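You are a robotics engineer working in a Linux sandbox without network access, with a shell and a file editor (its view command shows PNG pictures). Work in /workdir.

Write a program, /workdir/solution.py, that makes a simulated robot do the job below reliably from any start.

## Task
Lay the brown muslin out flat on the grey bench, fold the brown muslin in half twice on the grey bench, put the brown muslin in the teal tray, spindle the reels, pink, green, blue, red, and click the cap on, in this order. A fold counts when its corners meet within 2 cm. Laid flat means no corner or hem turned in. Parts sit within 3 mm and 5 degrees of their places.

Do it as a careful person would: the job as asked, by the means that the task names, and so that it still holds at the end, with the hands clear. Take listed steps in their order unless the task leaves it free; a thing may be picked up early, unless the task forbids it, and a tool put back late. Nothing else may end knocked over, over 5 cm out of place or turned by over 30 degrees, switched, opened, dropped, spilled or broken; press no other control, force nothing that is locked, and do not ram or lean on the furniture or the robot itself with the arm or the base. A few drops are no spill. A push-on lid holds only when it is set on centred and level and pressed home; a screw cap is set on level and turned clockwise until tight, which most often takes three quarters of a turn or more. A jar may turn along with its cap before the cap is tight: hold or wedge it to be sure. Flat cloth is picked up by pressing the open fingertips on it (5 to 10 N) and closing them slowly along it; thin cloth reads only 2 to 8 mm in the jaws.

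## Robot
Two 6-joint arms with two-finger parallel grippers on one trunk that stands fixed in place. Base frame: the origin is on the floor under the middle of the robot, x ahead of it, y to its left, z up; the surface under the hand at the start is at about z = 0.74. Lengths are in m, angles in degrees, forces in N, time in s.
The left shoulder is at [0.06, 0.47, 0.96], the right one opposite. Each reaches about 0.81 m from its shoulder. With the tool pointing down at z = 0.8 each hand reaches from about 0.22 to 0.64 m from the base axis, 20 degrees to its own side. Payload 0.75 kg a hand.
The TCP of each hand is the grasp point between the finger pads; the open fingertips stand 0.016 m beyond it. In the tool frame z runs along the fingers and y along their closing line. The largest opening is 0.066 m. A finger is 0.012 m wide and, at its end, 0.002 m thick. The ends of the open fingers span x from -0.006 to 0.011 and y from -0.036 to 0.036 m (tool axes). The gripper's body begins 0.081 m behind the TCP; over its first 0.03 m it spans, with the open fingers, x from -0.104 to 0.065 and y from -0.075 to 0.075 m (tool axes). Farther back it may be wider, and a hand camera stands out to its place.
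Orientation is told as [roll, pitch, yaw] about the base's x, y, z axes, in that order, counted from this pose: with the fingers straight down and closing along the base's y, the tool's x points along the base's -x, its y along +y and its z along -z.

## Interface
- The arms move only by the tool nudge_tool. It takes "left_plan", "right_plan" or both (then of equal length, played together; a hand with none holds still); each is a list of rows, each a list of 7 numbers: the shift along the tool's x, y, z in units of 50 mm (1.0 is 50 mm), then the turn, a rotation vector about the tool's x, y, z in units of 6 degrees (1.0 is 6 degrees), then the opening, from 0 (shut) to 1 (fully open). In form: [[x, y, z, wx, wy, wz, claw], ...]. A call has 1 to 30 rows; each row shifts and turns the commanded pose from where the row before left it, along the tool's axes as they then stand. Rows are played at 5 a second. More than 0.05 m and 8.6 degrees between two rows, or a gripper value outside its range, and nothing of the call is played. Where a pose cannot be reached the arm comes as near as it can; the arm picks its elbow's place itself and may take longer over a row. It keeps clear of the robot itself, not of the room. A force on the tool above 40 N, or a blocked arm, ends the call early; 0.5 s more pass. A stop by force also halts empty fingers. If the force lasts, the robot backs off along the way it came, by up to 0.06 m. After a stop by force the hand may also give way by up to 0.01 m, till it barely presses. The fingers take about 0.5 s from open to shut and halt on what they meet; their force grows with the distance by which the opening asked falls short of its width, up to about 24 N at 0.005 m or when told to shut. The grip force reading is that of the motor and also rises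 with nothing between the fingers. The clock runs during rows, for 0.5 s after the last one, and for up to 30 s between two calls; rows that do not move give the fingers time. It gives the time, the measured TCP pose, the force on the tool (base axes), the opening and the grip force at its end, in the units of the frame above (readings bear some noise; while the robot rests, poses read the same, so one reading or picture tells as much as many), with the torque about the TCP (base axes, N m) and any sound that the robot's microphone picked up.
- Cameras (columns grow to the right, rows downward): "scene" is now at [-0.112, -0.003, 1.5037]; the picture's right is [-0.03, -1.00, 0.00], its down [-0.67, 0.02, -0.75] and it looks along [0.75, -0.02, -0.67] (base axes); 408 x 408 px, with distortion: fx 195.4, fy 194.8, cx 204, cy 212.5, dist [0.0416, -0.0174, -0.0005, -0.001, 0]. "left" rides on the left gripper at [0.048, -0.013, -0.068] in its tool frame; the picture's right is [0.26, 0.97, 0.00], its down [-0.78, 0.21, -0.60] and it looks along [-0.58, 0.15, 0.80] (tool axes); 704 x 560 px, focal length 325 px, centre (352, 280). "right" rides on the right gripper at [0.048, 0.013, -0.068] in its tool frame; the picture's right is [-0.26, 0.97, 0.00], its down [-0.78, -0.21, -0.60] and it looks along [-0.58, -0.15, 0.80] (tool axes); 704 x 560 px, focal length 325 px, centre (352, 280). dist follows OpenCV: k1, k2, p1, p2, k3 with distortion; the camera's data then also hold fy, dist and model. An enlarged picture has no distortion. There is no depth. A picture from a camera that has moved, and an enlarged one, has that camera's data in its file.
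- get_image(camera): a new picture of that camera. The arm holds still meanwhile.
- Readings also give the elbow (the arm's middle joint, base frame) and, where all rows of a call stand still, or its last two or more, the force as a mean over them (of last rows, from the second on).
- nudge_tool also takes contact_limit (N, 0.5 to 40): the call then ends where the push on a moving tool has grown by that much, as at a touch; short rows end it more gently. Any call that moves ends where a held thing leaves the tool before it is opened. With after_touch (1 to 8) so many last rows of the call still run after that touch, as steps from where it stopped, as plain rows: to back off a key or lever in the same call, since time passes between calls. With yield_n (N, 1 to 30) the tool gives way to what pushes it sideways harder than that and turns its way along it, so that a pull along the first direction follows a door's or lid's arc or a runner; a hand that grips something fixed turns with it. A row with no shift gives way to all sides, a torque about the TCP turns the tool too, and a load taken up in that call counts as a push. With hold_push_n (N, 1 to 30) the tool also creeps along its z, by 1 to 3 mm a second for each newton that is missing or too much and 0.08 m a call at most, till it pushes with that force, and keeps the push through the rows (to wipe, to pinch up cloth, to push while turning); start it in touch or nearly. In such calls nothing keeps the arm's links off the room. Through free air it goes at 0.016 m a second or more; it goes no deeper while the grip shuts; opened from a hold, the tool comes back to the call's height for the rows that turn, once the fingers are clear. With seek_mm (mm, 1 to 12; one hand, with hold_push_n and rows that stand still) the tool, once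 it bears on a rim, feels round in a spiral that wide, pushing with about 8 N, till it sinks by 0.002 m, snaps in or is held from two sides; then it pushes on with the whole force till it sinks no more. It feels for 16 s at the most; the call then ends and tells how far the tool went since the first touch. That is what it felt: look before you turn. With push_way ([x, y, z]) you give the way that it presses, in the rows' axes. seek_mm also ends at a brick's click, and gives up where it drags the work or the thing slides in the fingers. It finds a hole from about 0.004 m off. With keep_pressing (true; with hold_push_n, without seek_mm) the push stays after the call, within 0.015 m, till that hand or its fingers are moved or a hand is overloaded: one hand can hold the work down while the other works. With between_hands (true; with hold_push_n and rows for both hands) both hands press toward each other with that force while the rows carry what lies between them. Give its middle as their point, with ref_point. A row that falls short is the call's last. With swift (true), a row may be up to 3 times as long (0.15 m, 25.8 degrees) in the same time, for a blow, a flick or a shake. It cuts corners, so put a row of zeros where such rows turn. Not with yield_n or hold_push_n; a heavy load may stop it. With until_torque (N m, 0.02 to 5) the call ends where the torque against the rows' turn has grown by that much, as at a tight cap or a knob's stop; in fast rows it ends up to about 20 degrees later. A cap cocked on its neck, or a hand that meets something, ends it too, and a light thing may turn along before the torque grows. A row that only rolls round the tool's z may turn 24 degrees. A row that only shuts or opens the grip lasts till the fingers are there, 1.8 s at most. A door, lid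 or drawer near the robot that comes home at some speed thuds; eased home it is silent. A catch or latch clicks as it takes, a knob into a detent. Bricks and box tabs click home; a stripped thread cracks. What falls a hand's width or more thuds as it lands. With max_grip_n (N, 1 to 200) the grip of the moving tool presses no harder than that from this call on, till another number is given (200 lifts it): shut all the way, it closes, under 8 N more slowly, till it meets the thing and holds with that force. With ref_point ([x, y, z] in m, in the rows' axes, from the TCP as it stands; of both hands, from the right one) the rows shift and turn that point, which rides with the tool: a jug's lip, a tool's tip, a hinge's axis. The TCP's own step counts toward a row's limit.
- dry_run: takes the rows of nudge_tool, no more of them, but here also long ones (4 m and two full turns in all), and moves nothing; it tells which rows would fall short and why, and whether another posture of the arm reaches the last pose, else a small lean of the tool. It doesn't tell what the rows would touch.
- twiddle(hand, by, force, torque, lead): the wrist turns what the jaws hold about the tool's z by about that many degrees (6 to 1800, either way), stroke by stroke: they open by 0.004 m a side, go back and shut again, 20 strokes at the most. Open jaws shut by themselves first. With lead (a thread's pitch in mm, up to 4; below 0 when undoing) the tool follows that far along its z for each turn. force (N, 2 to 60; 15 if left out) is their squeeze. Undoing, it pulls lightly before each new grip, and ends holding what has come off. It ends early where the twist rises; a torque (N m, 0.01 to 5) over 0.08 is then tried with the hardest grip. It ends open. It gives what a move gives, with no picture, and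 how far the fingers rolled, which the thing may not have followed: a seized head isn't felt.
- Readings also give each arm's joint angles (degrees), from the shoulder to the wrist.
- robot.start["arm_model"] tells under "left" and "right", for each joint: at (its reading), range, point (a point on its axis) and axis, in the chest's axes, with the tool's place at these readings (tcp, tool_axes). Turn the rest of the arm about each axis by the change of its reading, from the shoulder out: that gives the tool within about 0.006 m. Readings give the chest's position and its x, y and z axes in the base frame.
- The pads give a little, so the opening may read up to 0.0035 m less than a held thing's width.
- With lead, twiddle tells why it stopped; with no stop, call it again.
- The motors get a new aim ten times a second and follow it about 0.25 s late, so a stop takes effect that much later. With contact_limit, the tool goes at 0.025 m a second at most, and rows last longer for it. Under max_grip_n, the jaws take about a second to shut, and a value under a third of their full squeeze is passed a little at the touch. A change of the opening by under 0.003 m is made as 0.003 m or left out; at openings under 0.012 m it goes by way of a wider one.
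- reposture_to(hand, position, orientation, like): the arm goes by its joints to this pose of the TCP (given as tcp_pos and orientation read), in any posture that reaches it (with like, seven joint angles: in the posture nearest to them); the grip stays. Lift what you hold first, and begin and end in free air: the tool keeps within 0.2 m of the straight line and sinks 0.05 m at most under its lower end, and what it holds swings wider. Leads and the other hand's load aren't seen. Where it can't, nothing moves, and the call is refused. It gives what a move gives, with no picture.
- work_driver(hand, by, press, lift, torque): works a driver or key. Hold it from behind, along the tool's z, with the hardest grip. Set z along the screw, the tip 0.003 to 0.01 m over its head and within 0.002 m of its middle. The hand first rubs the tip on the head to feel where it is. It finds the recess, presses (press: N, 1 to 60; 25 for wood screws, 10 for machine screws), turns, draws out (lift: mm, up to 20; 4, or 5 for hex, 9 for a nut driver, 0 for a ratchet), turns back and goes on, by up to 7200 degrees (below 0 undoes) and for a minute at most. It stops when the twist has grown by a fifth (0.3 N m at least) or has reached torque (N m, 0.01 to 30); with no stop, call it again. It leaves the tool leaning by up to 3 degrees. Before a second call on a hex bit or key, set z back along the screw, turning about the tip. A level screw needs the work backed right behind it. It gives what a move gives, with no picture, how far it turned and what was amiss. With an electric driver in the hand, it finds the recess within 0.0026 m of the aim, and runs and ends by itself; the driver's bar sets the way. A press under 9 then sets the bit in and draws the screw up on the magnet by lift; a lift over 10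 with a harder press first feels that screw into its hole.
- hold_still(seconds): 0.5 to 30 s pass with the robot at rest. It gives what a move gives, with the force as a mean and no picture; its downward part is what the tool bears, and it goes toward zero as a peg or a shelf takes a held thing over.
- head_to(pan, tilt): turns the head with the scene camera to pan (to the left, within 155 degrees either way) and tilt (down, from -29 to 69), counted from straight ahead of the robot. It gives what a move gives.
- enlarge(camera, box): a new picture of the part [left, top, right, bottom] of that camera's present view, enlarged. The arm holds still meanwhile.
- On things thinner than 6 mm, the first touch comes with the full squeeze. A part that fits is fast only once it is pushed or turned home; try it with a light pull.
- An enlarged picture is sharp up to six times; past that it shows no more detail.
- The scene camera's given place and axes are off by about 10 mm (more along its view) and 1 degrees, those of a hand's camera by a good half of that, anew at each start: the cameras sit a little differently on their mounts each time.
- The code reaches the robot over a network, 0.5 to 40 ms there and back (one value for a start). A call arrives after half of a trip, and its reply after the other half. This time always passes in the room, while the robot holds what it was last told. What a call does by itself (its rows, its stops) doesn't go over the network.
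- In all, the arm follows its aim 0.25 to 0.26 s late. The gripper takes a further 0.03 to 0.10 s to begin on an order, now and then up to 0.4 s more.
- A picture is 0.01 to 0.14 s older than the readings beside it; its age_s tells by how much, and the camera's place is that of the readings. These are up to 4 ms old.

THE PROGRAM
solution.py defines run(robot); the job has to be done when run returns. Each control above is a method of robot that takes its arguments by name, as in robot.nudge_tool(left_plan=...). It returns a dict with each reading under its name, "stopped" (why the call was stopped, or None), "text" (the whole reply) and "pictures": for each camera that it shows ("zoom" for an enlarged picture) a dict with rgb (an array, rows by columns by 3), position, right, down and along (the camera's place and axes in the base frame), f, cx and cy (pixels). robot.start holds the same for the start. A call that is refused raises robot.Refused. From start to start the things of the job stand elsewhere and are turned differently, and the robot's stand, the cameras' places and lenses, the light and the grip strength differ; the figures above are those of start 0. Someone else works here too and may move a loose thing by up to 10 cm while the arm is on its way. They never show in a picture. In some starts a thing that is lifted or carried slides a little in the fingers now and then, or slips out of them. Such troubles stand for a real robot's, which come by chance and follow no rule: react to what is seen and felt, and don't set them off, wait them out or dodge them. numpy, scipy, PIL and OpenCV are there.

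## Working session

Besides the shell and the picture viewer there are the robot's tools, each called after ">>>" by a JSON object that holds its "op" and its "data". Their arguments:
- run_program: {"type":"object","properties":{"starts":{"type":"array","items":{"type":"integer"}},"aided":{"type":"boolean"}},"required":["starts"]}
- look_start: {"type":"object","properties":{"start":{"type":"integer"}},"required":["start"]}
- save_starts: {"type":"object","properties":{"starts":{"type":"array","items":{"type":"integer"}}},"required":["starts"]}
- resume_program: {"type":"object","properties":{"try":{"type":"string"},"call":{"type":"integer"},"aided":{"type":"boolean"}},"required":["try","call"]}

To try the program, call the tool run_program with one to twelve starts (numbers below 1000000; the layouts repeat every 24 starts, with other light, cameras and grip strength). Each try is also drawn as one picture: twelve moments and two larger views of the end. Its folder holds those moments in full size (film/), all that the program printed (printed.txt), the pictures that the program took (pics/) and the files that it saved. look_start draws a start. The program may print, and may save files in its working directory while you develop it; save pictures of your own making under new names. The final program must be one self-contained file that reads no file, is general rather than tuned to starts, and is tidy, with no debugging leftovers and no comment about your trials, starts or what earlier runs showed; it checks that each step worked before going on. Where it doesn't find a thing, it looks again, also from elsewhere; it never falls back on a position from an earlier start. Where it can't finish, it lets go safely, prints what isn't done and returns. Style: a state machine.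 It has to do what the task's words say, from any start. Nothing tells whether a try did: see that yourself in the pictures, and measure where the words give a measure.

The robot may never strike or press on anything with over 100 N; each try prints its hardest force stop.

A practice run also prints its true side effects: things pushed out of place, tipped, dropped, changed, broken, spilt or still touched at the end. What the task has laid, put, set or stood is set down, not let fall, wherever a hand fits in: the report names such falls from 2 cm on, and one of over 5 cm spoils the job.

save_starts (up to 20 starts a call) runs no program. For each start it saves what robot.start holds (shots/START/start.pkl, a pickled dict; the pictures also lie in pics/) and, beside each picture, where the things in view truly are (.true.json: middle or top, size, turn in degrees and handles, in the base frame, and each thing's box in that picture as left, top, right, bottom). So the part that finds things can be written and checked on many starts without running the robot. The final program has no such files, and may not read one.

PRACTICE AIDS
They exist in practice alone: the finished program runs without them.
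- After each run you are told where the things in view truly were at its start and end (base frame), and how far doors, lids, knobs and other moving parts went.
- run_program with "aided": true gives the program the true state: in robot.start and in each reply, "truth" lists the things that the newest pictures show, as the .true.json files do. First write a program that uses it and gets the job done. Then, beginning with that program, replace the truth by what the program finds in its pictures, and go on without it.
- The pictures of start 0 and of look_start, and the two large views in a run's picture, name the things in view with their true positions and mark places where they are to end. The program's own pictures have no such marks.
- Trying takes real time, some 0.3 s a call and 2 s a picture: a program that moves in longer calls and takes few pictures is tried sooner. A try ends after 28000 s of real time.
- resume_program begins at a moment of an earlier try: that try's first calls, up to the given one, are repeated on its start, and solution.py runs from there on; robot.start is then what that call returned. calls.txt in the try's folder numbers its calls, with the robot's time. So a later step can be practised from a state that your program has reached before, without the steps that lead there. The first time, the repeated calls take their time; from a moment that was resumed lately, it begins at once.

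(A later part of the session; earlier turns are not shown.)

View /workdir/view/a.png

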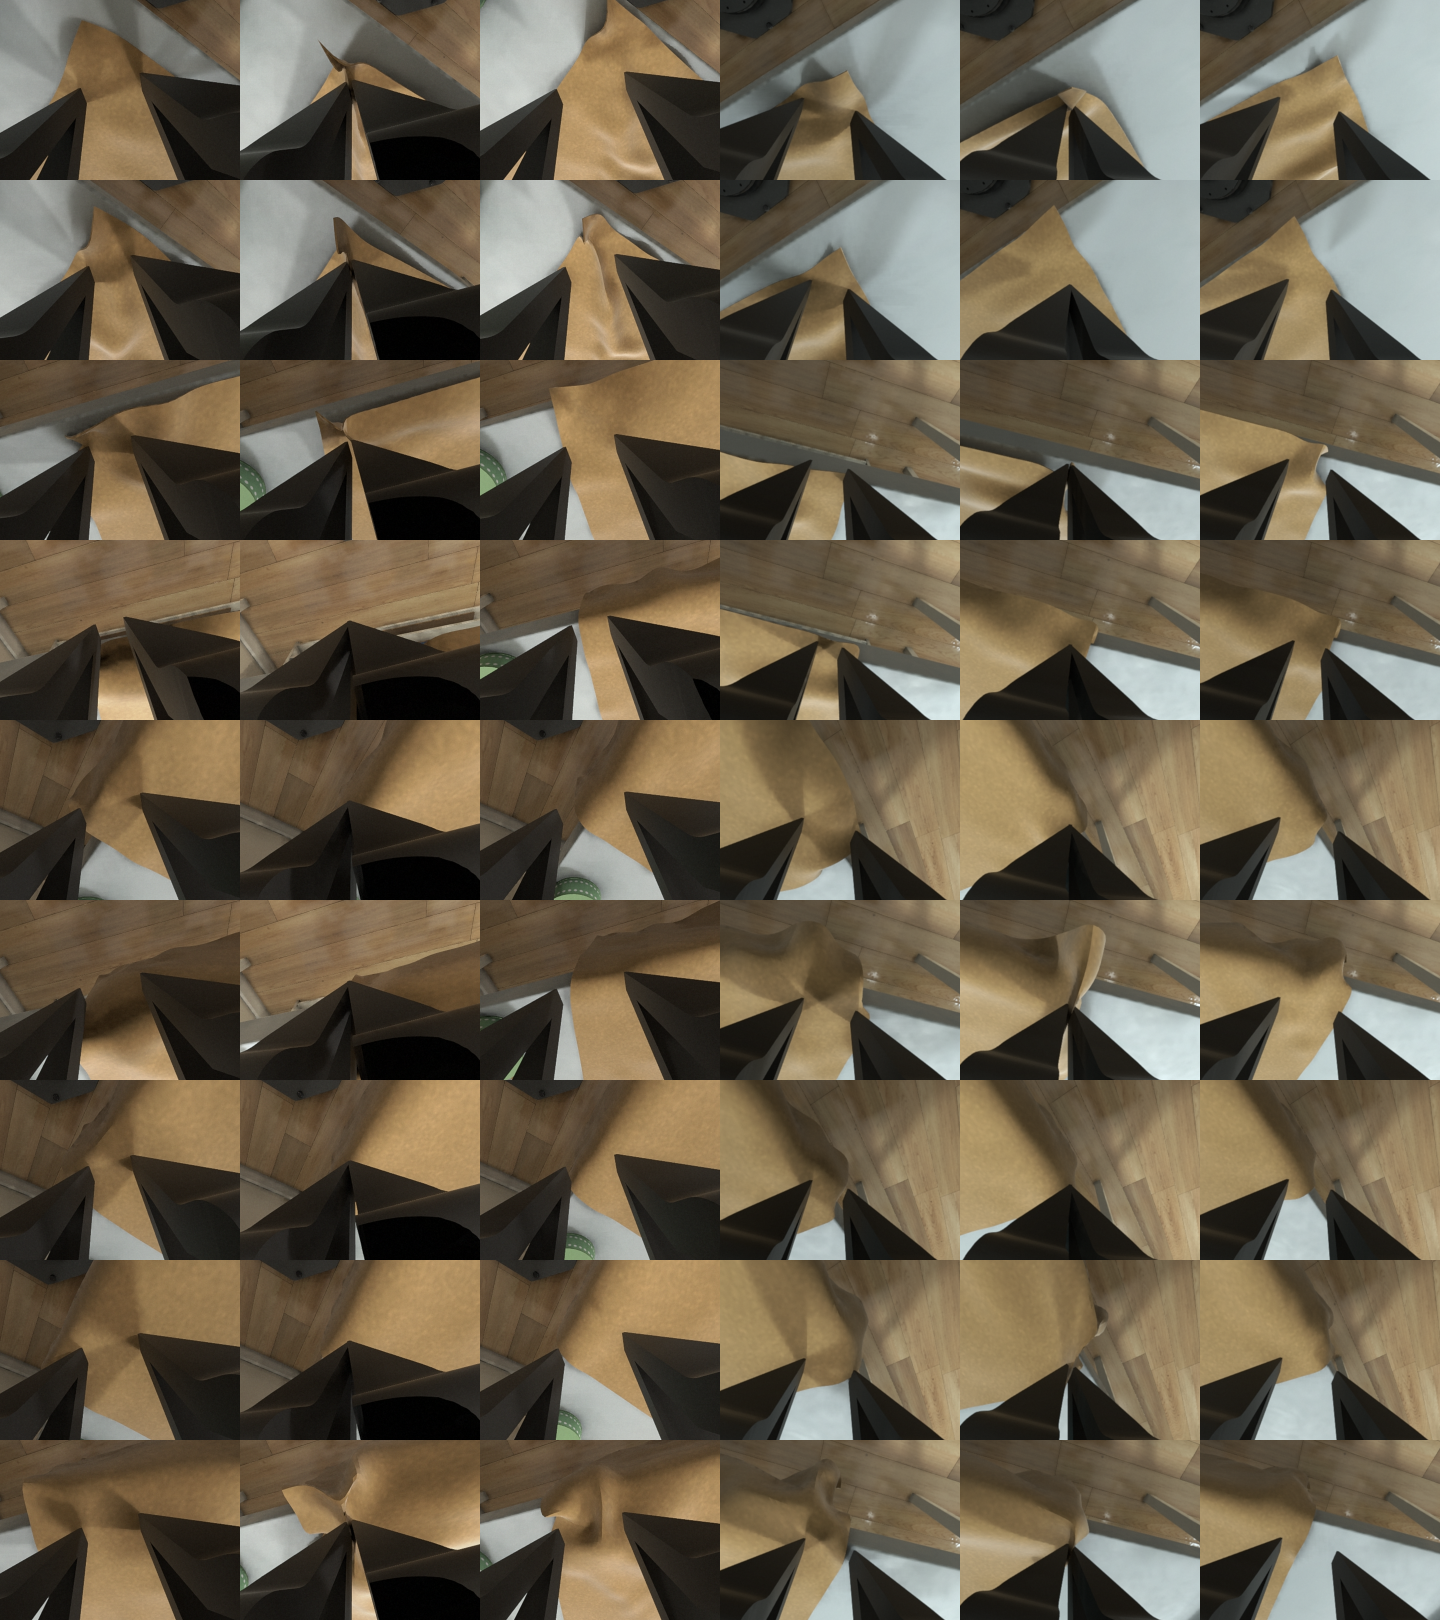

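```bash
cd /workdir && ls && ls src dev runs && wc -l src/* dev/*.py && cat src/a_geometry.py
```

```text
build.py
dev
m
pics
runs
shots
solution.py
src
start0
view
dev:
__pycache__
base.py
calo.py
debug.py
kin.py
lib.py
mont.py
sheet.py
t1.py
t2.py
t3.py
t_cal.py

runs:
003_start1
004_start0
005_start0
006_start0
006_start2
006_start3
006_start4
007_start0
007_start13
007_start15
007_start19
007_start2
007_start3
007_start4
007_start5
008_start12
008_start15
008_start2
008_start3
008_start4
008_start7
009_start12
009_start2
009_start22
009_start4
009_start7
009_start9
010_start12
010_start4
010_start9
011_start4
011_start9
012_start4
013_start4
014_start0
014_start1
014_start14
014_start17
014_start4
014_start9
015_start14

src:
a_geometry.py
b_rig.py
c_vision.py
d_calibration.py
e_handling.py
g_muslin.py
   290 src/a_geometry.py
   123 src/b_rig.py
   260 src/c_vision.py
   218 src/d_calibration.py
   125 src/e_handling.py
   139 src/g_muslin.py
   100 dev/base.py
    20 dev/calo.py
    54 dev/debug.py
    16 dev/kin.py
  1155 dev/lib.py
    14 dev/mont.py
    15 dev/sheet.py
    66 dev/t1.py
    54 dev/t2.py
    80 dev/t3.py
    25 dev/t_cal.py
  2754 total
"""Lay the muslin flat, fold it twice, put it in the tray, spindle the four reels and click the cap on."""
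import copy
import itertools

import cv2
import numpy as np
from scipy.optimize import least_squares
from scipy.spatial.transform import Rotation

cv2.setNumThreads(1)

# ---------------------------------------------------------------- the robot and the things of the job

HANDS = ("left", "right")
OTHER = {"left": "right", "right": "left"}
SIDE = {"left": 1.0, "right": -1.0}
UP = np.array([0.0, 0.0, 1.0])
FINGERS_DOWN = np.diag([-1.0, 1.0, -1.0])
FULL_OPENING = 0.066
ELBOW_ROOM = 0.045                              # how far sideways an elbow may swing behind its shoulder
FINGERTIP = np.array([0.0034, 0.0, 0.015])      # middle of the fingers' end, tool frame
FINGERTIP_HALF_WIDTH = 0.005
# Outline edges of the finger on the tool's +y side with the jaws shut: back, tip and inner edge.
FINGER_EDGES = np.array([[[0.00812, 0.00124, 0.0164], [0.01425, 0.01506, -0.0146]],
                         [[0.00800, -0.00005, 0.0153], [-0.00160, -0.00032, 0.0147]],
                         [[-0.00104, -0.00026, 0.0164], [-0.01607, 0.00395, -0.0246]]])

BENCH_Z = 0.74
BOARD_SIZE = np.array([0.30, 0.19])
BOARD_Z = BENCH_Z + 0.009
TRAY_SIZE, TRAY_HEIGHT, TRAY_FLOOR = 0.25, 0.03, 0.005
REEL_RADIUS = {"pink": 0.028, "green": 0.026, "blue": 0.024, "red": 0.022}   # in spindling order
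REEL_HEIGHT = 0.022
CAP_RADIUS, CAP_HEIGHT = 0.011, 0.017
SPINDLE_HEIGHT, SPINDLE_FOOT_RADIUS = 0.112, 0.042
CLOTH_SIDE = 0.35


class Trouble(Exception):
    """A step did not work; the state machine decides how to go on."""


# ---------------------------------------------------------------- geometry

def norm(v):
    return float(np.linalg.norm(v))


def unit(v):
    v = np.asarray(v, float)
    return v / np.maximum(np.linalg.norm(v, axis=-1, keepdims=True), 1e-12)


def perp(v):
    """A plane vector turned a quarter turn anticlockwise."""
    v = np.asarray(v, float)
    return np.stack([-v[..., 1], v[..., 0]], -1)


def heading(v):
    return float(np.degrees(np.arctan2(v[1], v[0])))


def toward(degrees):
    return np.array([np.cos(np.radians(degrees)), np.sin(np.radians(degrees))])


def wrap(degrees, period=360.0):
    return (degrees + period / 2) % period - period / 2


def at_height(xy, z):
    xy = np.asarray(xy, float)[..., :2]
    return np.concatenate([xy, np.broadcast_to(z, xy.shape[:-1])[..., None]], -1)


def turn(rotvec):
    return Rotation.from_rotvec(rotvec).as_matrix()


def rotvec_of(matrix):
    return Rotation.from_matrix(matrix).as_rotvec()


def angle_between(a, b):
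    return float(np.degrees(np.arccos(np.clip(unit(a) @ unit(b), -1, 1))))


def turn_onto(a, b):
    """The shortest rotation that takes direction a to direction b."""
    return turn(unit(np.cross(a, b)) * np.radians(angle_between(a, b)))


def pointing(yaw, lean=0.0, lean_to=None):
    """Fingers down and turned by yaw, then leaned so that they point toward the heading lean_to."""
    axis = at_height(-perp(toward(yaw if lean_to is None else lean_to)), 0.0)
    return turn(axis * np.radians(lean)) @ turn(UP * np.radians(yaw)) @ FINGERS_DOWN


def rectangle(centre, size, yaw):
    """The four corners, anticlockwise."""
    u = toward(yaw)
    half = np.array([[1, 1], [-1, 1], [-1, -1], [1, -1]]) * np.asarray(size) / 2
    return np.asarray(centre)[:2] + half @ np.array([u, perp(u)])


class View:
    """A pinhole picture with the camera's place in the base frame."""

    def __init__(self, picture):
        self.rgb = picture["rgb"]
        self.place = np.array(picture["position"], float)
        u, _, vt = np.linalg.svd(np.array([picture["right"], picture["down"], picture["along"]], float).T)
        self.axes = u @ vt
        self.focal = np.array([picture["f"], picture.get("fy", picture["f"])], float)
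        self.centre = np.array([picture["cx"], picture["cy"]], float) - 0.5
        self.size = np.array(self.rgb.shape[1::-1])

    def moved(self, place, axes):
        view = copy.copy(self)
        view.place, view.axes = place, axes
        return view

    def depth(self, points):
        return (np.asarray(points) - self.place) @ self.axes[:, 2]

    def project(self, points):
        local = (np.asarray(points, float) - self.place) @ self.axes
        return local[..., :2] / np.maximum(local[..., 2:], 1e-3) * self.focal + self.centre

    def sees(self, points, margin=2):
        uv = self.project(points)
        return (self.depth(points) > 0.02) & np.all((uv >= margin) & (uv <= self.size - 1 - margin), -1)

    def ray(self, uv):
        return unit(at_height((np.asarray(uv, float) - self.centre) / self.focal, 1.0) @ self.axes.T)

    def on_plane(self, uv, point, normal):
        ray = self.ray(uv)
        return self.place + ray * ((np.asarray(point) - self.place) @ normal / (ray @ normal))[..., None]

    def on_level(self, uv, z):
        return self.on_plane(uv, UP * z, UP)


def triangulate(views, pixels):
    """The point nearest to the rays through the pixels, and its largest distance from them."""
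    across = [np.eye(3) - np.outer(v.ray(uv), v.ray(uv)) for v, uv in zip(views, pixels)]
    point = np.linalg.solve(sum(across), sum(a @ v.place for a, v in zip(across, views)))
    return point, max(norm(a @ (point - v.place)) for a, v in zip(across, views))


class Arm:
    """Reach of one arm, and the difference between its read and its true pose.

    errors holds six joint offsets, the shift and tilt of the arm's base, and the shift and turn
    of the hand camera on its mount."""

    ERROR_SPREAD = np.r_[np.radians([1.2, 0.5, 0.5, 4.0, 2.0, 2.5]), [0.005] * 3, np.radians([0.3] * 2),
                         [0.007] * 3, np.radians([0.6] * 3)]
    JOINT_STIFFNESS = np.array([43.0, 200.0, 170.0, 10.0, 37.0, 10.0])      # N m per radian

    def __init__(self, hand, start):
        model = start["arm_model"][hand]
        points = np.array(model["point"]) + start["chest position"]
        self.shoulder = points[1]
        self.upper, self.fore = norm(points[3] - points[1]), norm(points[5] - points[3])
        self.hand = norm(np.array(model["tcp"]) + start["chest position"] - points[5])
        upper_lean = angle_between(points[3] - points[1], UP) * np.sign(
            (points[3] - points[1])[:2] @ (points[5] - points[1])[:2])
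        self.upper_limit = upper_lean + model["range"][1][1] - model["at"][1]
        place, axes = read_pose(start, hand)
        camera = View(start["pictures"][hand])
        self.mount = axes.T @ (camera.place - place), axes.T @ camera.axes
        self.errors = np.zeros(len(self.ERROR_SPREAD))

    def joints(self, place, axes):
        """Points and axes of the six joints for a pose, and how far it stays inside the arm's limits (degrees)."""
        wrist = place - self.hand * axes[:, 2]
        span = wrist - self.shoulder
        out = at_height(unit(span[:2]), 0.0)
        length = np.clip(norm(span), 0.05, self.upper + self.fore - 1e-6)
        bend = np.arccos(np.clip((self.upper ** 2 + length ** 2 - self.fore ** 2) / (2 * self.upper * length), -1, 1))
        lean = np.arctan2(norm(span[:2]), span[2]) - bend
        elbow = self.shoulder + self.upper * (np.sin(lean) * out + np.cos(lean) * UP)
        fore, pitch = unit(wrist - elbow), np.cross(UP, out)
        wrist_axis = unit(np.cross(fore, axes[:, 2]))
        wrist_bend = angle_between(fore, axes[:, 2])
        spare = min(np.degrees(bend) - 9, self.upper_limit - np.degrees(lean) - 2, wrist_bend - 10, 122 - wrist_bend,
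                    100 - angle_between(pitch, wrist_axis), 168 - angle_between(wrist_axis, axes[:, 1]),
                    np.degrees(lean) + 20, 200 * (ELBOW_ROOM - abs(elbow[1] - self.shoulder[1]) * (lean < 0)))
        return (np.array([self.shoulder, self.shoulder, elbow, wrist, wrist, wrist]),
                np.array([UP, pitch, pitch, fore, wrist_axis, axes[:, 2]]), spare)

    def error_motion(self, points, axes, errors):
        """Rotation and shift from read to true, for one or many postures."""
        rotation, shift = turn([errors[9], errors[10], 0.0]), errors[6:9]
        shift = shift + self.shoulder - rotation @ self.shoulder
        for k in range(6):
            joint, point = turn(axes[..., k, :] * errors[k]), points[..., k, :, None]
            shift = shift + (rotation @ (point - joint @ point))[..., 0]
            rotation = rotation @ joint
        return rotation, shift

    def true_pose(self, place, axes):
        rotation, shift = self.error_motion(*self.joints(place, axes)[:2], self.errors)
        return rotation @ place + shift, rotation @ axes

    def pose_to_read(self, place, axes):
        read = place, axes
        for _ in range(3):
            rotation, shift = self.error_motion(*self.joints(*read)[:2], self.errors)
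            read = rotation.T @ (place - shift), rotation.T @ axes
        return read

    def camera_mount(self, errors=None):
        errors = self.errors if errors is None else errors
        return self.mount[0] + errors[11:14], self.mount[1] @ turn(errors[14:17])

    def spare(self, place, axes):
        return self.joints(*self.pose_to_read(place, axes))[2]

    def pressing_pose(self, place, axes, force):
        """Where to send the soft arm so that it stays at this pose and bears on what it touches with that force."""
        points, ways, _ = self.joints(place, axes)
        levers = np.cross(ways, place + axes @ FINGERTIP - points)
        give = levers @ force / self.JOINT_STIFFNESS
        return place + give @ np.cross(ways, place - points), turn(give @ ways) @ axes

    def heading_to(self, place):
        return heading(np.asarray(place)[:2] - self.shoulder[:2])

    def reaches(self, tip, axes):
        place = tip - axes @ FINGERTIP
        return self.joints(place, axes)[2] > -8 and self.spare(place, axes) > 0

    def leaned_to_reach(self, tip, axes, most=90):
        """These axes, leaned away from the shoulder just far enough for the fingertips to reach tip, or None."""
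        pivot = at_height(-perp(toward(self.heading_to(tip))), 0.0)
        for lean in range(0, most + 1, 3):
            leaned = turn(pivot * np.radians(lean)) @ axes
            if self.reaches(tip, leaned):
                return leaned
        return None

    def level_grip(self, tip, yaw, most=36):
        """The most upright axes of that yaw that put both fingertips level at tip, or None."""
        if abs(wrap(yaw - self.heading_to(tip))) <= 125:
            for lean in range(0, most + 1, 3):
                if all(self.reaches(tip + UP * rise, pointing(yaw, lean)) for rise in (-0.015, 0.02)):
                    return pointing(yaw, lean)
        return None


def tip_pose(tip, axes):
    return np.asarray(tip, float) - axes @ FINGERTIP, axes


def lean_of(axes):
    return angle_between(axes[:, 2], -UP)


def yaw_of(axes):
    return heading(-perp(axes[:2, 1]))


def hand_points(hand, opening):
    """Points on the fingers, and on the body and camera of a hand, in its tool frame."""
    back = np.arange(0.0, 0.09, 0.008)
    fingers = [np.c_[x + slope * back, side * (opening / 2 + 0.002 + thick * back), 0.015 - back]
               for x, slope in ((-0.002, -0.37), (0.003, 0.0), (0.008, 0.2)) for side in (1, -1) for thick in (0.0, 0.45)]
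    body = np.stack(np.meshgrid(np.linspace(-0.104, 0.065, 12), np.linspace(-0.075, 0.075, 11), [-0.081, -0.11, -0.14]), -1)
    lens = np.array([[0.26 * SIDE[hand], 0.97, 0.0], [-0.78, 0.21 * SIDE[hand], -0.6], [-0.58, 0.15 * SIDE[hand], 0.8]])
    cube = np.stack(np.meshgrid([-0.022, 0, 0.022], [-0.022, 0, 0.022], [0.0, -0.03]), -1).reshape(-1, 3) @ lens
    return np.concatenate(fingers), np.r_[body.reshape(-1, 3), cube + [0.048, -0.013 * SIDE[hand], -0.068]]


def clearance(hand, pose, opening, posts):
    """The least distance from a hand to the posts (x, y, radius, top), and from its body to the bench."""
    fingers, body = (pose[0] + points @ pose[1].T for points in hand_points(hand, opening))
    points, least = np.r_[fingers, body], body[:, 2].min() - BENCH_Z
    for x, y, radius, top in posts:
        aside, above = np.hypot(points[:, 0] - x, points[:, 1] - y) - radius, points[:, 2] - top
        least = min(least, np.min(np.hypot(np.maximum(aside, 0), np.maximum(above, 0)) + np.minimum(np.maximum(aside, above), 0)))
    return least


def read_pose(reading, hand):
    axes = Rotation.from_euler("xyz", reading[hand + "_orientation"], degrees=True).as_matrix() @ FINGERS_DOWN
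    return np.array(reading[hand + "_tcp_pos"], float), axes
```

```bash
cd /workdir && cat src/b_rig.py src/c_vision.py
```

```text
# ---------------------------------------------------------------- moving and looking

class Rig:
    """The robot, spoken to in true base-frame poses."""

    def __init__(self, robot):
        self.robot = robot
        self.reading = dict(robot.start)
        self.arms = {h: Arm(h, robot.start) for h in HANDS}
        self.aim = {h: read_pose(self.reading, h) for h in HANDS}
        self.jaws = {h: self.opening(h) for h in HANDS}
        self.scene_error = np.zeros(6)
        self.scene = None

    def call(self, control, **arguments):
        reply = getattr(self.robot, control)(**arguments)
        self.reading.update(reply)
        return reply

    def pose(self, hand):
        return self.arms[hand].true_pose(*read_pose(self.reading, hand))

    def tip(self, hand):
        place, axes = self.pose(hand)
        return place + axes @ FINGERTIP

    def opening(self, hand):
        return self.reading[hand + "_opening"]

    def force(self, hand):
        return np.array(self.reading[hand + "_contact_force"], float)

    def aimed_pose(self, hand):
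        return self.arms[hand].true_pose(*self.aim[hand])

    def play(self, paths, pressing=False, **options):
        """Play equally long lists of (place, axes, opening); tells why the motion was stopped, if it was.

        Rows count from where the hand is, so that sag and friction are made up for. While it is
        pressing they count from where it was last sent."""
        plans = {}
        for hand, path in paths.items():
            place, axes = self.aim[hand]
            plans[hand] = []
            for goal_place, goal_axes, opening in path:
                next_place, next_axes = self.arms[hand].pose_to_read(goal_place, goal_axes)
                row = [*(axes.T @ (next_place - place) / 0.05), *(np.degrees(rotvec_of(axes.T @ next_axes)) / 6),
                       min(max(opening / FULL_OPENING, 0.0), 1.0)]
                plans[hand].append([float(x) for x in row])
                place, axes = next_place, next_axes
            self.aim[hand], self.jaws[hand] = (place, axes), path[-1][2]
        stopped = None
        for first in range(0, len(next(iter(plans.values()))), 30):
            rows = {hand + "_plan": plan[first:first + 30] for hand, plan in plans.items()}
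            stopped = self.call("nudge_tool", **rows, **options)["stopped"]
            if stopped:
                break
        if stopped or not pressing:
            for hand in paths:
                self.aim[hand] = read_pose(self.reading, hand)
        return stopped

    def follow(self, routes, step=0.035, opening=None, **options):
        """Move each hand through its list of (place, axes) waypoints, the hands in step with each other."""
        routes = {h: [self.aimed_pose(h)] + list(route) for h, route in routes.items()}
        legs = [max(max(norm(r[i + 1][0] - r[i][0]) / step, norm(rotvec_of(r[i][1].T @ r[i + 1][1])) / 0.1, 0.05)
                    for r in routes.values()) for i in range(len(next(iter(routes.values()))) - 1)]
        count = int(np.ceil(sum(legs)))
        pace = np.r_[0.5, np.ones(count - 1), 0.5] if count > 1 else np.ones(1)
        progress = np.interp(np.cumsum(pace) / pace.sum() * sum(legs), np.r_[0, np.cumsum(legs)], range(len(legs) + 1))
        paths = {}
        for hand, route in routes.items():
            width = (opening or {}).get(hand, self.jaws[hand])
            paths[hand] = []
            for t in progress:
                i = min(int(t), len(legs) - 1)
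                (p0, a0), (p1, a1) = route[i], route[i + 1]
                place, axes = p0 + (t - i) * (p1 - p0), a0 @ turn((t - i) * rotvec_of(a0.T @ a1))
                paths[hand].append((place, axes, width))
        return self.play(paths, **options)

    def move(self, goals, within=None, **options):
        """Move each hand straight to its (place, axes), and correct what is left until it is within that distance."""
        stopped = self.follow({h: [goal] for h, goal in goals.items()}, **options)
        for _ in range(4 if within else 0):
            off = {h: [goal] for h, goal in goals.items() if norm(self.pose(h)[0] - goal[0]) > within}
            if stopped or not off:
                break
            stopped = self.follow(off)
        return stopped

    def set_jaws(self, openings, rows=1, **options):
        """Open or shut the jaws in so many rows without moving the hands."""
        plans = {h + "_plan": [[0.0] * 6 + [float(np.clip(w / FULL_OPENING, 0, 1))]
                               for w in np.linspace(self.jaws[h], width, rows + 1)[1:]] for h, width in openings.items()}
        self.jaws.update(openings)
        return self.call("nudge_tool", **plans, **options)["stopped"]

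    def placed(self, camera, picture):
        """The picture as a View from where its camera truly is."""
        view = View(picture)
        if camera == "scene":
            return view.moved(view.place + self.scene_error[:3], turn(self.scene_error[3:]) @ view.axes)
        place, axes = self.pose(camera)
        offset, mount = self.arms[camera].camera_mount()
        return view.moved(place + axes @ offset, axes @ mount)

    def look(self, hand):
        return self.placed(hand, self.call("get_image", camera=hand)["pictures"][hand])

    def enlarge(self, camera, whole, points, margin=0.0):
        """An enlarged picture of the part of the whole view that holds the points."""
        uv = whole.project(points).reshape(-1, 2)
        pad = margin * whole.focal[0] / float(np.min(whole.depth(points)))
        half = np.clip(np.max((np.ptp(uv, axis=0) / 2 + pad) / whole.size), 1 / 12, 0.5) * whole.size
        middle = np.clip((uv.min(0) + uv.max(0)) / 2, half, whole.size - half)
        box = [float(x) for x in np.r_[middle - half, middle + half]]
        return self.placed(camera, self.call("enlarge", camera=camera, box=box)["pictures"]["zoom"])

    def scene_view(self, points, margin=0.0):
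        return self.enlarge("scene", self.scene, points, margin)


# ---------------------------------------------------------------- seeing

# Hue range (degrees), saturation range and least brightness, relative to the grey of the bench.
COLOURS = {"pink": (-28, -1, 0.17, 0.45, 0.55), "red": (-4, 14, 0.46, 0.85, 0.3), "green": (72, 125, 0.15, 0.6, 0.3),
           "blue": (204, 232, 0.19, 0.6, 0.3), "teal": (165, 203, 0.13, 0.75, 0.15), "brown": (19, 42, 0.27, 0.85, 0.1),
           "board": (-60, 24, 0.035, 0.17, 0.5)}


def sample(image, uv):
    """Bilinear values of the image at the pixels."""
    uv = np.asarray(uv, np.float32)
    flat = uv.reshape(len(uv), -1, 2)
    values = cv2.remap(image, flat[..., 0], flat[..., 1], cv2.INTER_LINEAR, borderMode=cv2.BORDER_REPLICATE)
    return values.reshape(uv.shape[:-1] + image.shape[2:])


def bench_grey(view):
    """The colour that the grey bench has in this picture."""
    grid = np.stack(np.meshgrid(np.arange(0.3, 0.9, 0.01), np.arange(-0.6, 0.5, 0.01)), -1).reshape(-1, 2)
    points = at_height(grid, BENCH_Z)
    colours = sample(view.rgb, view.project(points[view.sees(points)])[:, None])[:, 0].astype(float)
    low, high = np.percentile(colours.min(1), [55, 90])
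    return np.median(colours[(colours.min(1) >= low) & (colours.min(1) <= high)], 0)


def hsv_of(rgb, grey):
    return cv2.cvtColor(cv2.GaussianBlur(rgb.astype(np.float32), (0, 0), 0.7) / np.float32(grey), cv2.COLOR_RGB2HSV)


def colour_mask(hsv, name):
    low, high, pale, rich, dark = COLOURS[name]
    return (((hsv[..., 0] - low) % 360 <= high - low) & (hsv[..., 1] >= pale) & (hsv[..., 1] <= rich)
            & (hsv[..., 2] >= dark)).astype(np.uint8)


def disc(radius):
    return cv2.getStructuringElement(cv2.MORPH_ELLIPSE, (2 * radius + 1,) * 2)


def opened(mask, radius):
    return cv2.morphologyEx(mask, cv2.MORPH_OPEN, disc(radius))


def closed(mask, radius):
    return cv2.morphologyEx(mask, cv2.MORPH_CLOSE, disc(radius))


def blobs(mask, least=1):
    """The connected parts of a mask as (mask, area, centre), largest first."""
    count, labels, stats, centres = cv2.connectedComponentsWithStats(mask)
    order = sorted(range(1, count), key=lambda k: -stats[k, cv2.CC_STAT_AREA])[:12]
    return [((labels == k).astype(np.uint8), stats[k, cv2.CC_STAT_AREA], centres[k])
            for k in order if stats[k, cv2.CC_STAT_AREA] >= least]


def outline(mask):
    return max(cv2.findContours(mask, cv2.RETR_EXTERNAL, cv2.CHAIN_APPROX_NONE)[0], key=len)[:, 0]


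def filled(mask, contour):
    return cv2.fillPoly(np.zeros_like(mask), [np.round(contour).astype(np.int32)], 1)


def find_edges(view, points, tangents, reach, hidden=None, image=None, falling=None):
    """Look across the projected model edges for the nearest strong step in colour.

    Where falling is set, only a step down toward the tangent's right (seen from above) counts.
    Gives the pixels found, the unit normals there, and which of the points found one."""
    image = np.log(view.rgb.astype(np.float32) + 15) if image is None else image[..., None]
    uv = view.project(points)
    along = unit(view.project(points + 0.001 * tangents) - uv)
    normal = perp(along)
    steps = np.arange(-reach - 1, reach + 1.01, 0.5)
    line = uv[:, None] + steps[None, :, None] * normal[:, None]
    profile = sum(sample(image, line + k * along[:, None]) for k in range(-2, 3)) / 5
    profile = (profile[:, :-2] + 2 * profile[:, 1:-1] + profile[:, 2:]) / 4
    change = profile[:, 2:] - profile[:, :-2]
    strength = np.linalg.norm(change, axis=-1)
    steps = steps[2:-2]
    peaks = np.zeros_like(strength, bool)
    peaks[:, 1:-1] = (strength[:, 1:-1] >= strength[:, :-2]) & (strength[:, 1:-1] > strength[:, 2:])
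    if falling is not None:
        peaks &= (change.sum(-1) < 0) | ~falling[:, None]
    best = np.clip(np.argmax(peaks * np.sqrt(strength) * np.exp(-0.7 * (steps / reach) ** 2), 1), 1, len(steps) - 2)
    before, peak, after = (strength[np.arange(len(uv)), best + k] for k in (-1, 0, 1))
    shift = steps[best] + 0.5 * np.clip((before - after) / np.minimum(2 * (before - 2 * peak + after), -1e-9), -1, 1)
    pixels = uv + shift[:, None] * normal
    found = view.sees(points, 4) & (peak > 0.035) & peaks.any(1)
    if hidden is not None:
        found &= sample(hidden, pixels[:, None] + [[-3], [0], [3]] * normal[:, None]).max(1) == 0
    return pixels, normal, found


def faces(view, points, tangents):
    """Whether the camera stands on the outer side of these edges, which run anticlockwise."""
    return np.sum((points - view.place)[:, :2] * perp(tangents[:, :2]), 1) > 0


def tealness(view):
    levels = np.log(view.rgb.astype(np.float32) + 15)
    return 2 * (levels[..., 1] + levels[..., 2]) - 4 * levels[..., 0]


def polygon_edges(corners, z, count, inset=0.012):
    """Points along the sides of a level polygon, and the sides' directions there."""
    points, tangents = [], []
    for a, b in zip(corners, np.roll(corners, -1, 0)):
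        way = unit(b - a)
        points.append(np.linspace(a + inset * way, b - inset * way, count))
        tangents.append(np.tile(way, (count, 1)))
    return at_height(np.concatenate(points), z), at_height(np.concatenate(tangents), 0.0)


def circle_edges(centre, normal, radius, count):
    angles = np.linspace(0, 2 * np.pi, count, endpoint=False)
    spokes = at_height(np.stack([np.cos(angles), np.sin(angles)], -1), 0.0) @ turn_onto(UP, normal).T
    return centre + radius * spokes, np.cross(normal, spokes)


class Chart:
    """A level grid laid over a part of the bench: columns run along x, rows along y."""

    def __init__(self, low, high, cell):
        self.low, self.cell = np.asarray(low, float), cell
        self.shape = tuple(np.ceil((np.asarray(high) - self.low) / cell).astype(int)[::-1] + 1)

    def to_bench(self, cells):
        return self.low + np.asarray(cells, float) * self.cell

    def to_cells(self, xy):
        return (np.asarray(xy, float)[..., :2] - self.low) / self.cell

    def points(self, z):
        return at_height(self.to_bench(np.stack(np.meshgrid(*map(np.arange, self.shape[::-1])), -1)), z)

    def draw(self, view, image, z):
        """The image of that view as seen from straight above, true at the height z."""
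        points = self.points(z)
        top = sample(image, view.project(points))
        top[~view.sees(points, 0)] = 0
        return top


def best_rectangle(chart, score, size, yaws, allowed=True):
    """Middle and yaw of the rectangle of that size that gathers the most score inside and the least around it."""
    best, half = (-np.inf, None), int(np.ceil((norm(size) / 2 + 0.03) / chart.cell))
    for yaw in yaws:
        inside, around = (cv2.fillPoly(np.zeros((2 * half + 1,) * 2, np.float32), [np.round(
            rectangle((half, half), (size + grow) / chart.cell, yaw)).astype(np.int32)], 1) for grow in (0, 0.03))
        fit = np.where(allowed, cv2.filter2D(np.float32(score), -1, 2 * inside - around, borderType=0), -np.inf)
        if fit.max() > best[0]:
            best = fit.max(), np.r_[chart.to_bench(np.unravel_index(fit.argmax(), fit.shape)[::-1]), yaw]
    return best[1]


def guess_tray(view):
    """Middle and yaw of the tray, roughly."""
    chart = Chart((0.15, -0.2), (0.9, 0.8), 0.004)
    hsv = chart.draw(view, hsv_of(view.rgb, bench_grey(view)), BENCH_Z + TRAY_HEIGHT)
    teal = colour_mask(hsv, "teal")
    if teal.sum() * chart.cell ** 2 < 0.15 * TRAY_SIZE ** 2:
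        raise Trouble("the tray is not in sight")
    grey = (hsv[..., 2] > 0.6) & (hsv[..., 1] < 0.1)
    return best_rectangle(chart, teal - 1.0 * grey, np.full(2, TRAY_SIZE), np.arange(-45, 45, 2.0))


def tray_edges(tray):
    return polygon_edges(rectangle(tray[:2], np.full(2, TRAY_SIZE), tray[2]), BENCH_Z + TRAY_HEIGHT, 10, 0.025)


def find_reel_hole(view, hsv, name, near=None, within=None):
    """The pixel of the hole in the top of the reel of that colour, or None."""
    for mask, area, centre in blobs(closed(opened(colour_mask(hsv, name), 1), 1), 30):
        spot = view.on_level(centre, BOARD_Z + REEL_HEIGHT) if near is None else near
        if view.ray(centre)[2] > -0.1 and near is None:
            continue
        radius = REEL_RADIUS[name] * view.focal[0] / view.depth(spot)
        if not 0.3 < area / (np.pi * radius ** 2) < 2.6 or (near is None and not on_bench(spot)):
            continue
        if near is not None and norm(view.project(near) - centre) > within * radius / REEL_RADIUS[name]:
            continue
        body = cv2.erode(filled(mask, outline(mask)), disc(1))
        face = np.percentile(hsv[..., 2][mask > 0], 70)
        for hole, size, middle in blobs(body & (hsv[..., 2] < 0.55 * face), 3):
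            ring = (cv2.dilate(hole, disc(max(3, int(radius / 5)))) > 0) & (cv2.dilate(hole, disc(2)) == 0)
            if 0.005 < size / (np.pi * radius ** 2) < 0.1 and np.mean(hsv[..., 2][ring] > 0.75 * face) > 0.9:
                rows, columns = np.nonzero(cv2.dilate(hole, disc(2)))
                weight = np.clip(0.85 - hsv[rows, columns, 2] / face, 0, 0.35)
                return np.array([columns @ weight, rows @ weight]) / weight.sum()
    return None


def on_bench(point):
    """Whether a point lies on the part of the bench where the things of the job can be."""
    return 0.18 < point[0] < 0.85 and -0.65 < point[1] < 0.65


def guess_spindle(view, board):
    """Where the spindle stands, roughly: its foot is the dark disc on the board."""
    chart = Chart(board[:2] - 0.22, board[:2] + 0.22, 0.002)
    hsv = chart.draw(view, hsv_of(view.rgb, bench_grey(view)), BOARD_Z + 0.008)
    on_board = filled(np.zeros(chart.shape, np.uint8), chart.to_cells(rectangle(board[:2], BOARD_SIZE, board[2])))
    dark = ((hsv[..., 2] < 0.5) & (hsv[..., 1] < 0.25)).astype(np.float32) * on_board
    foot = disc(round(SPINDLE_FOOT_RADIUS / chart.cell)).astype(np.float32)
    fit = cv2.filter2D(dark, -1, foot / foot.sum(), borderType=0)
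    if fit.max() < 0.3:
        raise Trouble("the spindle is not in sight")
    return chart.to_bench(np.unravel_index(fit.argmax(), fit.shape)[::-1])


class Sheet:
    """The outline of the muslin on the bench, as one picture shows it."""

    STEP = 0.002

    def __init__(self, view, front, near):
        self.view, self.chart = view, Chart((front - 0.002, -0.45), (0.95, 0.7), 0.0015)
        self.hsv = self.chart.draw(view, hsv_of(view.rgb, bench_grey(view)), BENCH_Z + 0.002)
        parts = blobs(closed(opened(colour_mask(self.hsv, "brown"), 1), 2), 0.004 / self.chart.cell ** 2)
        parts = [part for part in parts if np.median(self.hsv[..., 1][part[0] > 0]) < 0.64]
        if not parts:
            raise Trouble("the muslin is not in sight")
        mask = min(parts, key=lambda part: norm(self.chart.to_bench(part[2]) - near[:2]) / np.sqrt(part[1]))[0]
        self.mask = filled(mask, outline(mask))
        self.area = self.mask.sum() * self.chart.cell ** 2
        self.middle = self.chart.to_bench(np.argwhere(self.mask).mean(0)[::-1])
        self.depth = cv2.distanceTransform(self.mask, cv2.DIST_L2, 5) * self.chart.cell
        edge = self.chart.to_bench(outline(self.mask)[::-1])
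        edge = sum(np.roll(edge, k, 0) for k in (-1, 0, 1)) / 3
        run = np.r_[0, np.cumsum(np.linalg.norm(np.diff(edge, axis=0), axis=1))]
        self.edge = np.stack([np.interp(np.arange(0, run[-1], self.STEP), run, edge[:, k]) for k in (0, 1)], -1)

    def inside(self, points):
        """How far inside the outline the points lie; 0 outside."""
        return sample(self.depth, self.chart.to_cells(points).reshape(-1, 1, 2)).reshape(np.shape(points)[:-1])

    def arc(self, first, last):
        return self.edge[np.arange(first, first + (last - first) % len(self.edge) + 1) % len(self.edge)]

    def tips(self, span=0.04):
        """The points where the outline juts out, each with its angle and with how crooked its two sides are."""
        count = round(span / self.STEP)
        ahead, behind = (unit(np.roll(self.edge, k, 0) - self.edge) for k in (-count, count))
        angles = np.degrees(np.arctan2(np.sum(perp(ahead) * behind, 1), np.sum(ahead * behind, 1))) % 360
        tips = []
        for i in np.nonzero((angles < 135) & (angles <= np.min([np.roll(angles, k) for k in range(-10, 11)], 0)))[0]:
            sides = (self.arc(i, i + count), self.arc(i - count, i))
            tips.append({"index": i, "point": self.edge[i], "angle": angles[i], "inward": unit(ahead[i] + behind[i]),
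                         "crooked": max(np.abs((side - side[0]) @ perp(unit(side[-1] - side[0]))).max() for side in sides)})
        return tips

    def pinch_spot(self, target, yaw, opening, margin=0.005):
        """The spot nearest to the target where both open fingertips stand on the cloth, or None."""
        spots = target + np.stack(np.meshgrid(*[np.arange(-0.08, 0.08, 0.002)] * 2), -1).reshape(-1, 2)
        pads = [a * FINGERTIP_HALF_WIDTH * toward(yaw) + b * (opening / 2 + 0.001) * perp(toward(yaw))
                for a in (1, -1) for b in (1, 0, -1)]
        spots = spots[np.min([self.inside(spots + pad) for pad in pads], 0) >= margin]
        return spots[np.argmin(np.linalg.norm(spots - target, axis=1))] if len(spots) else None
```

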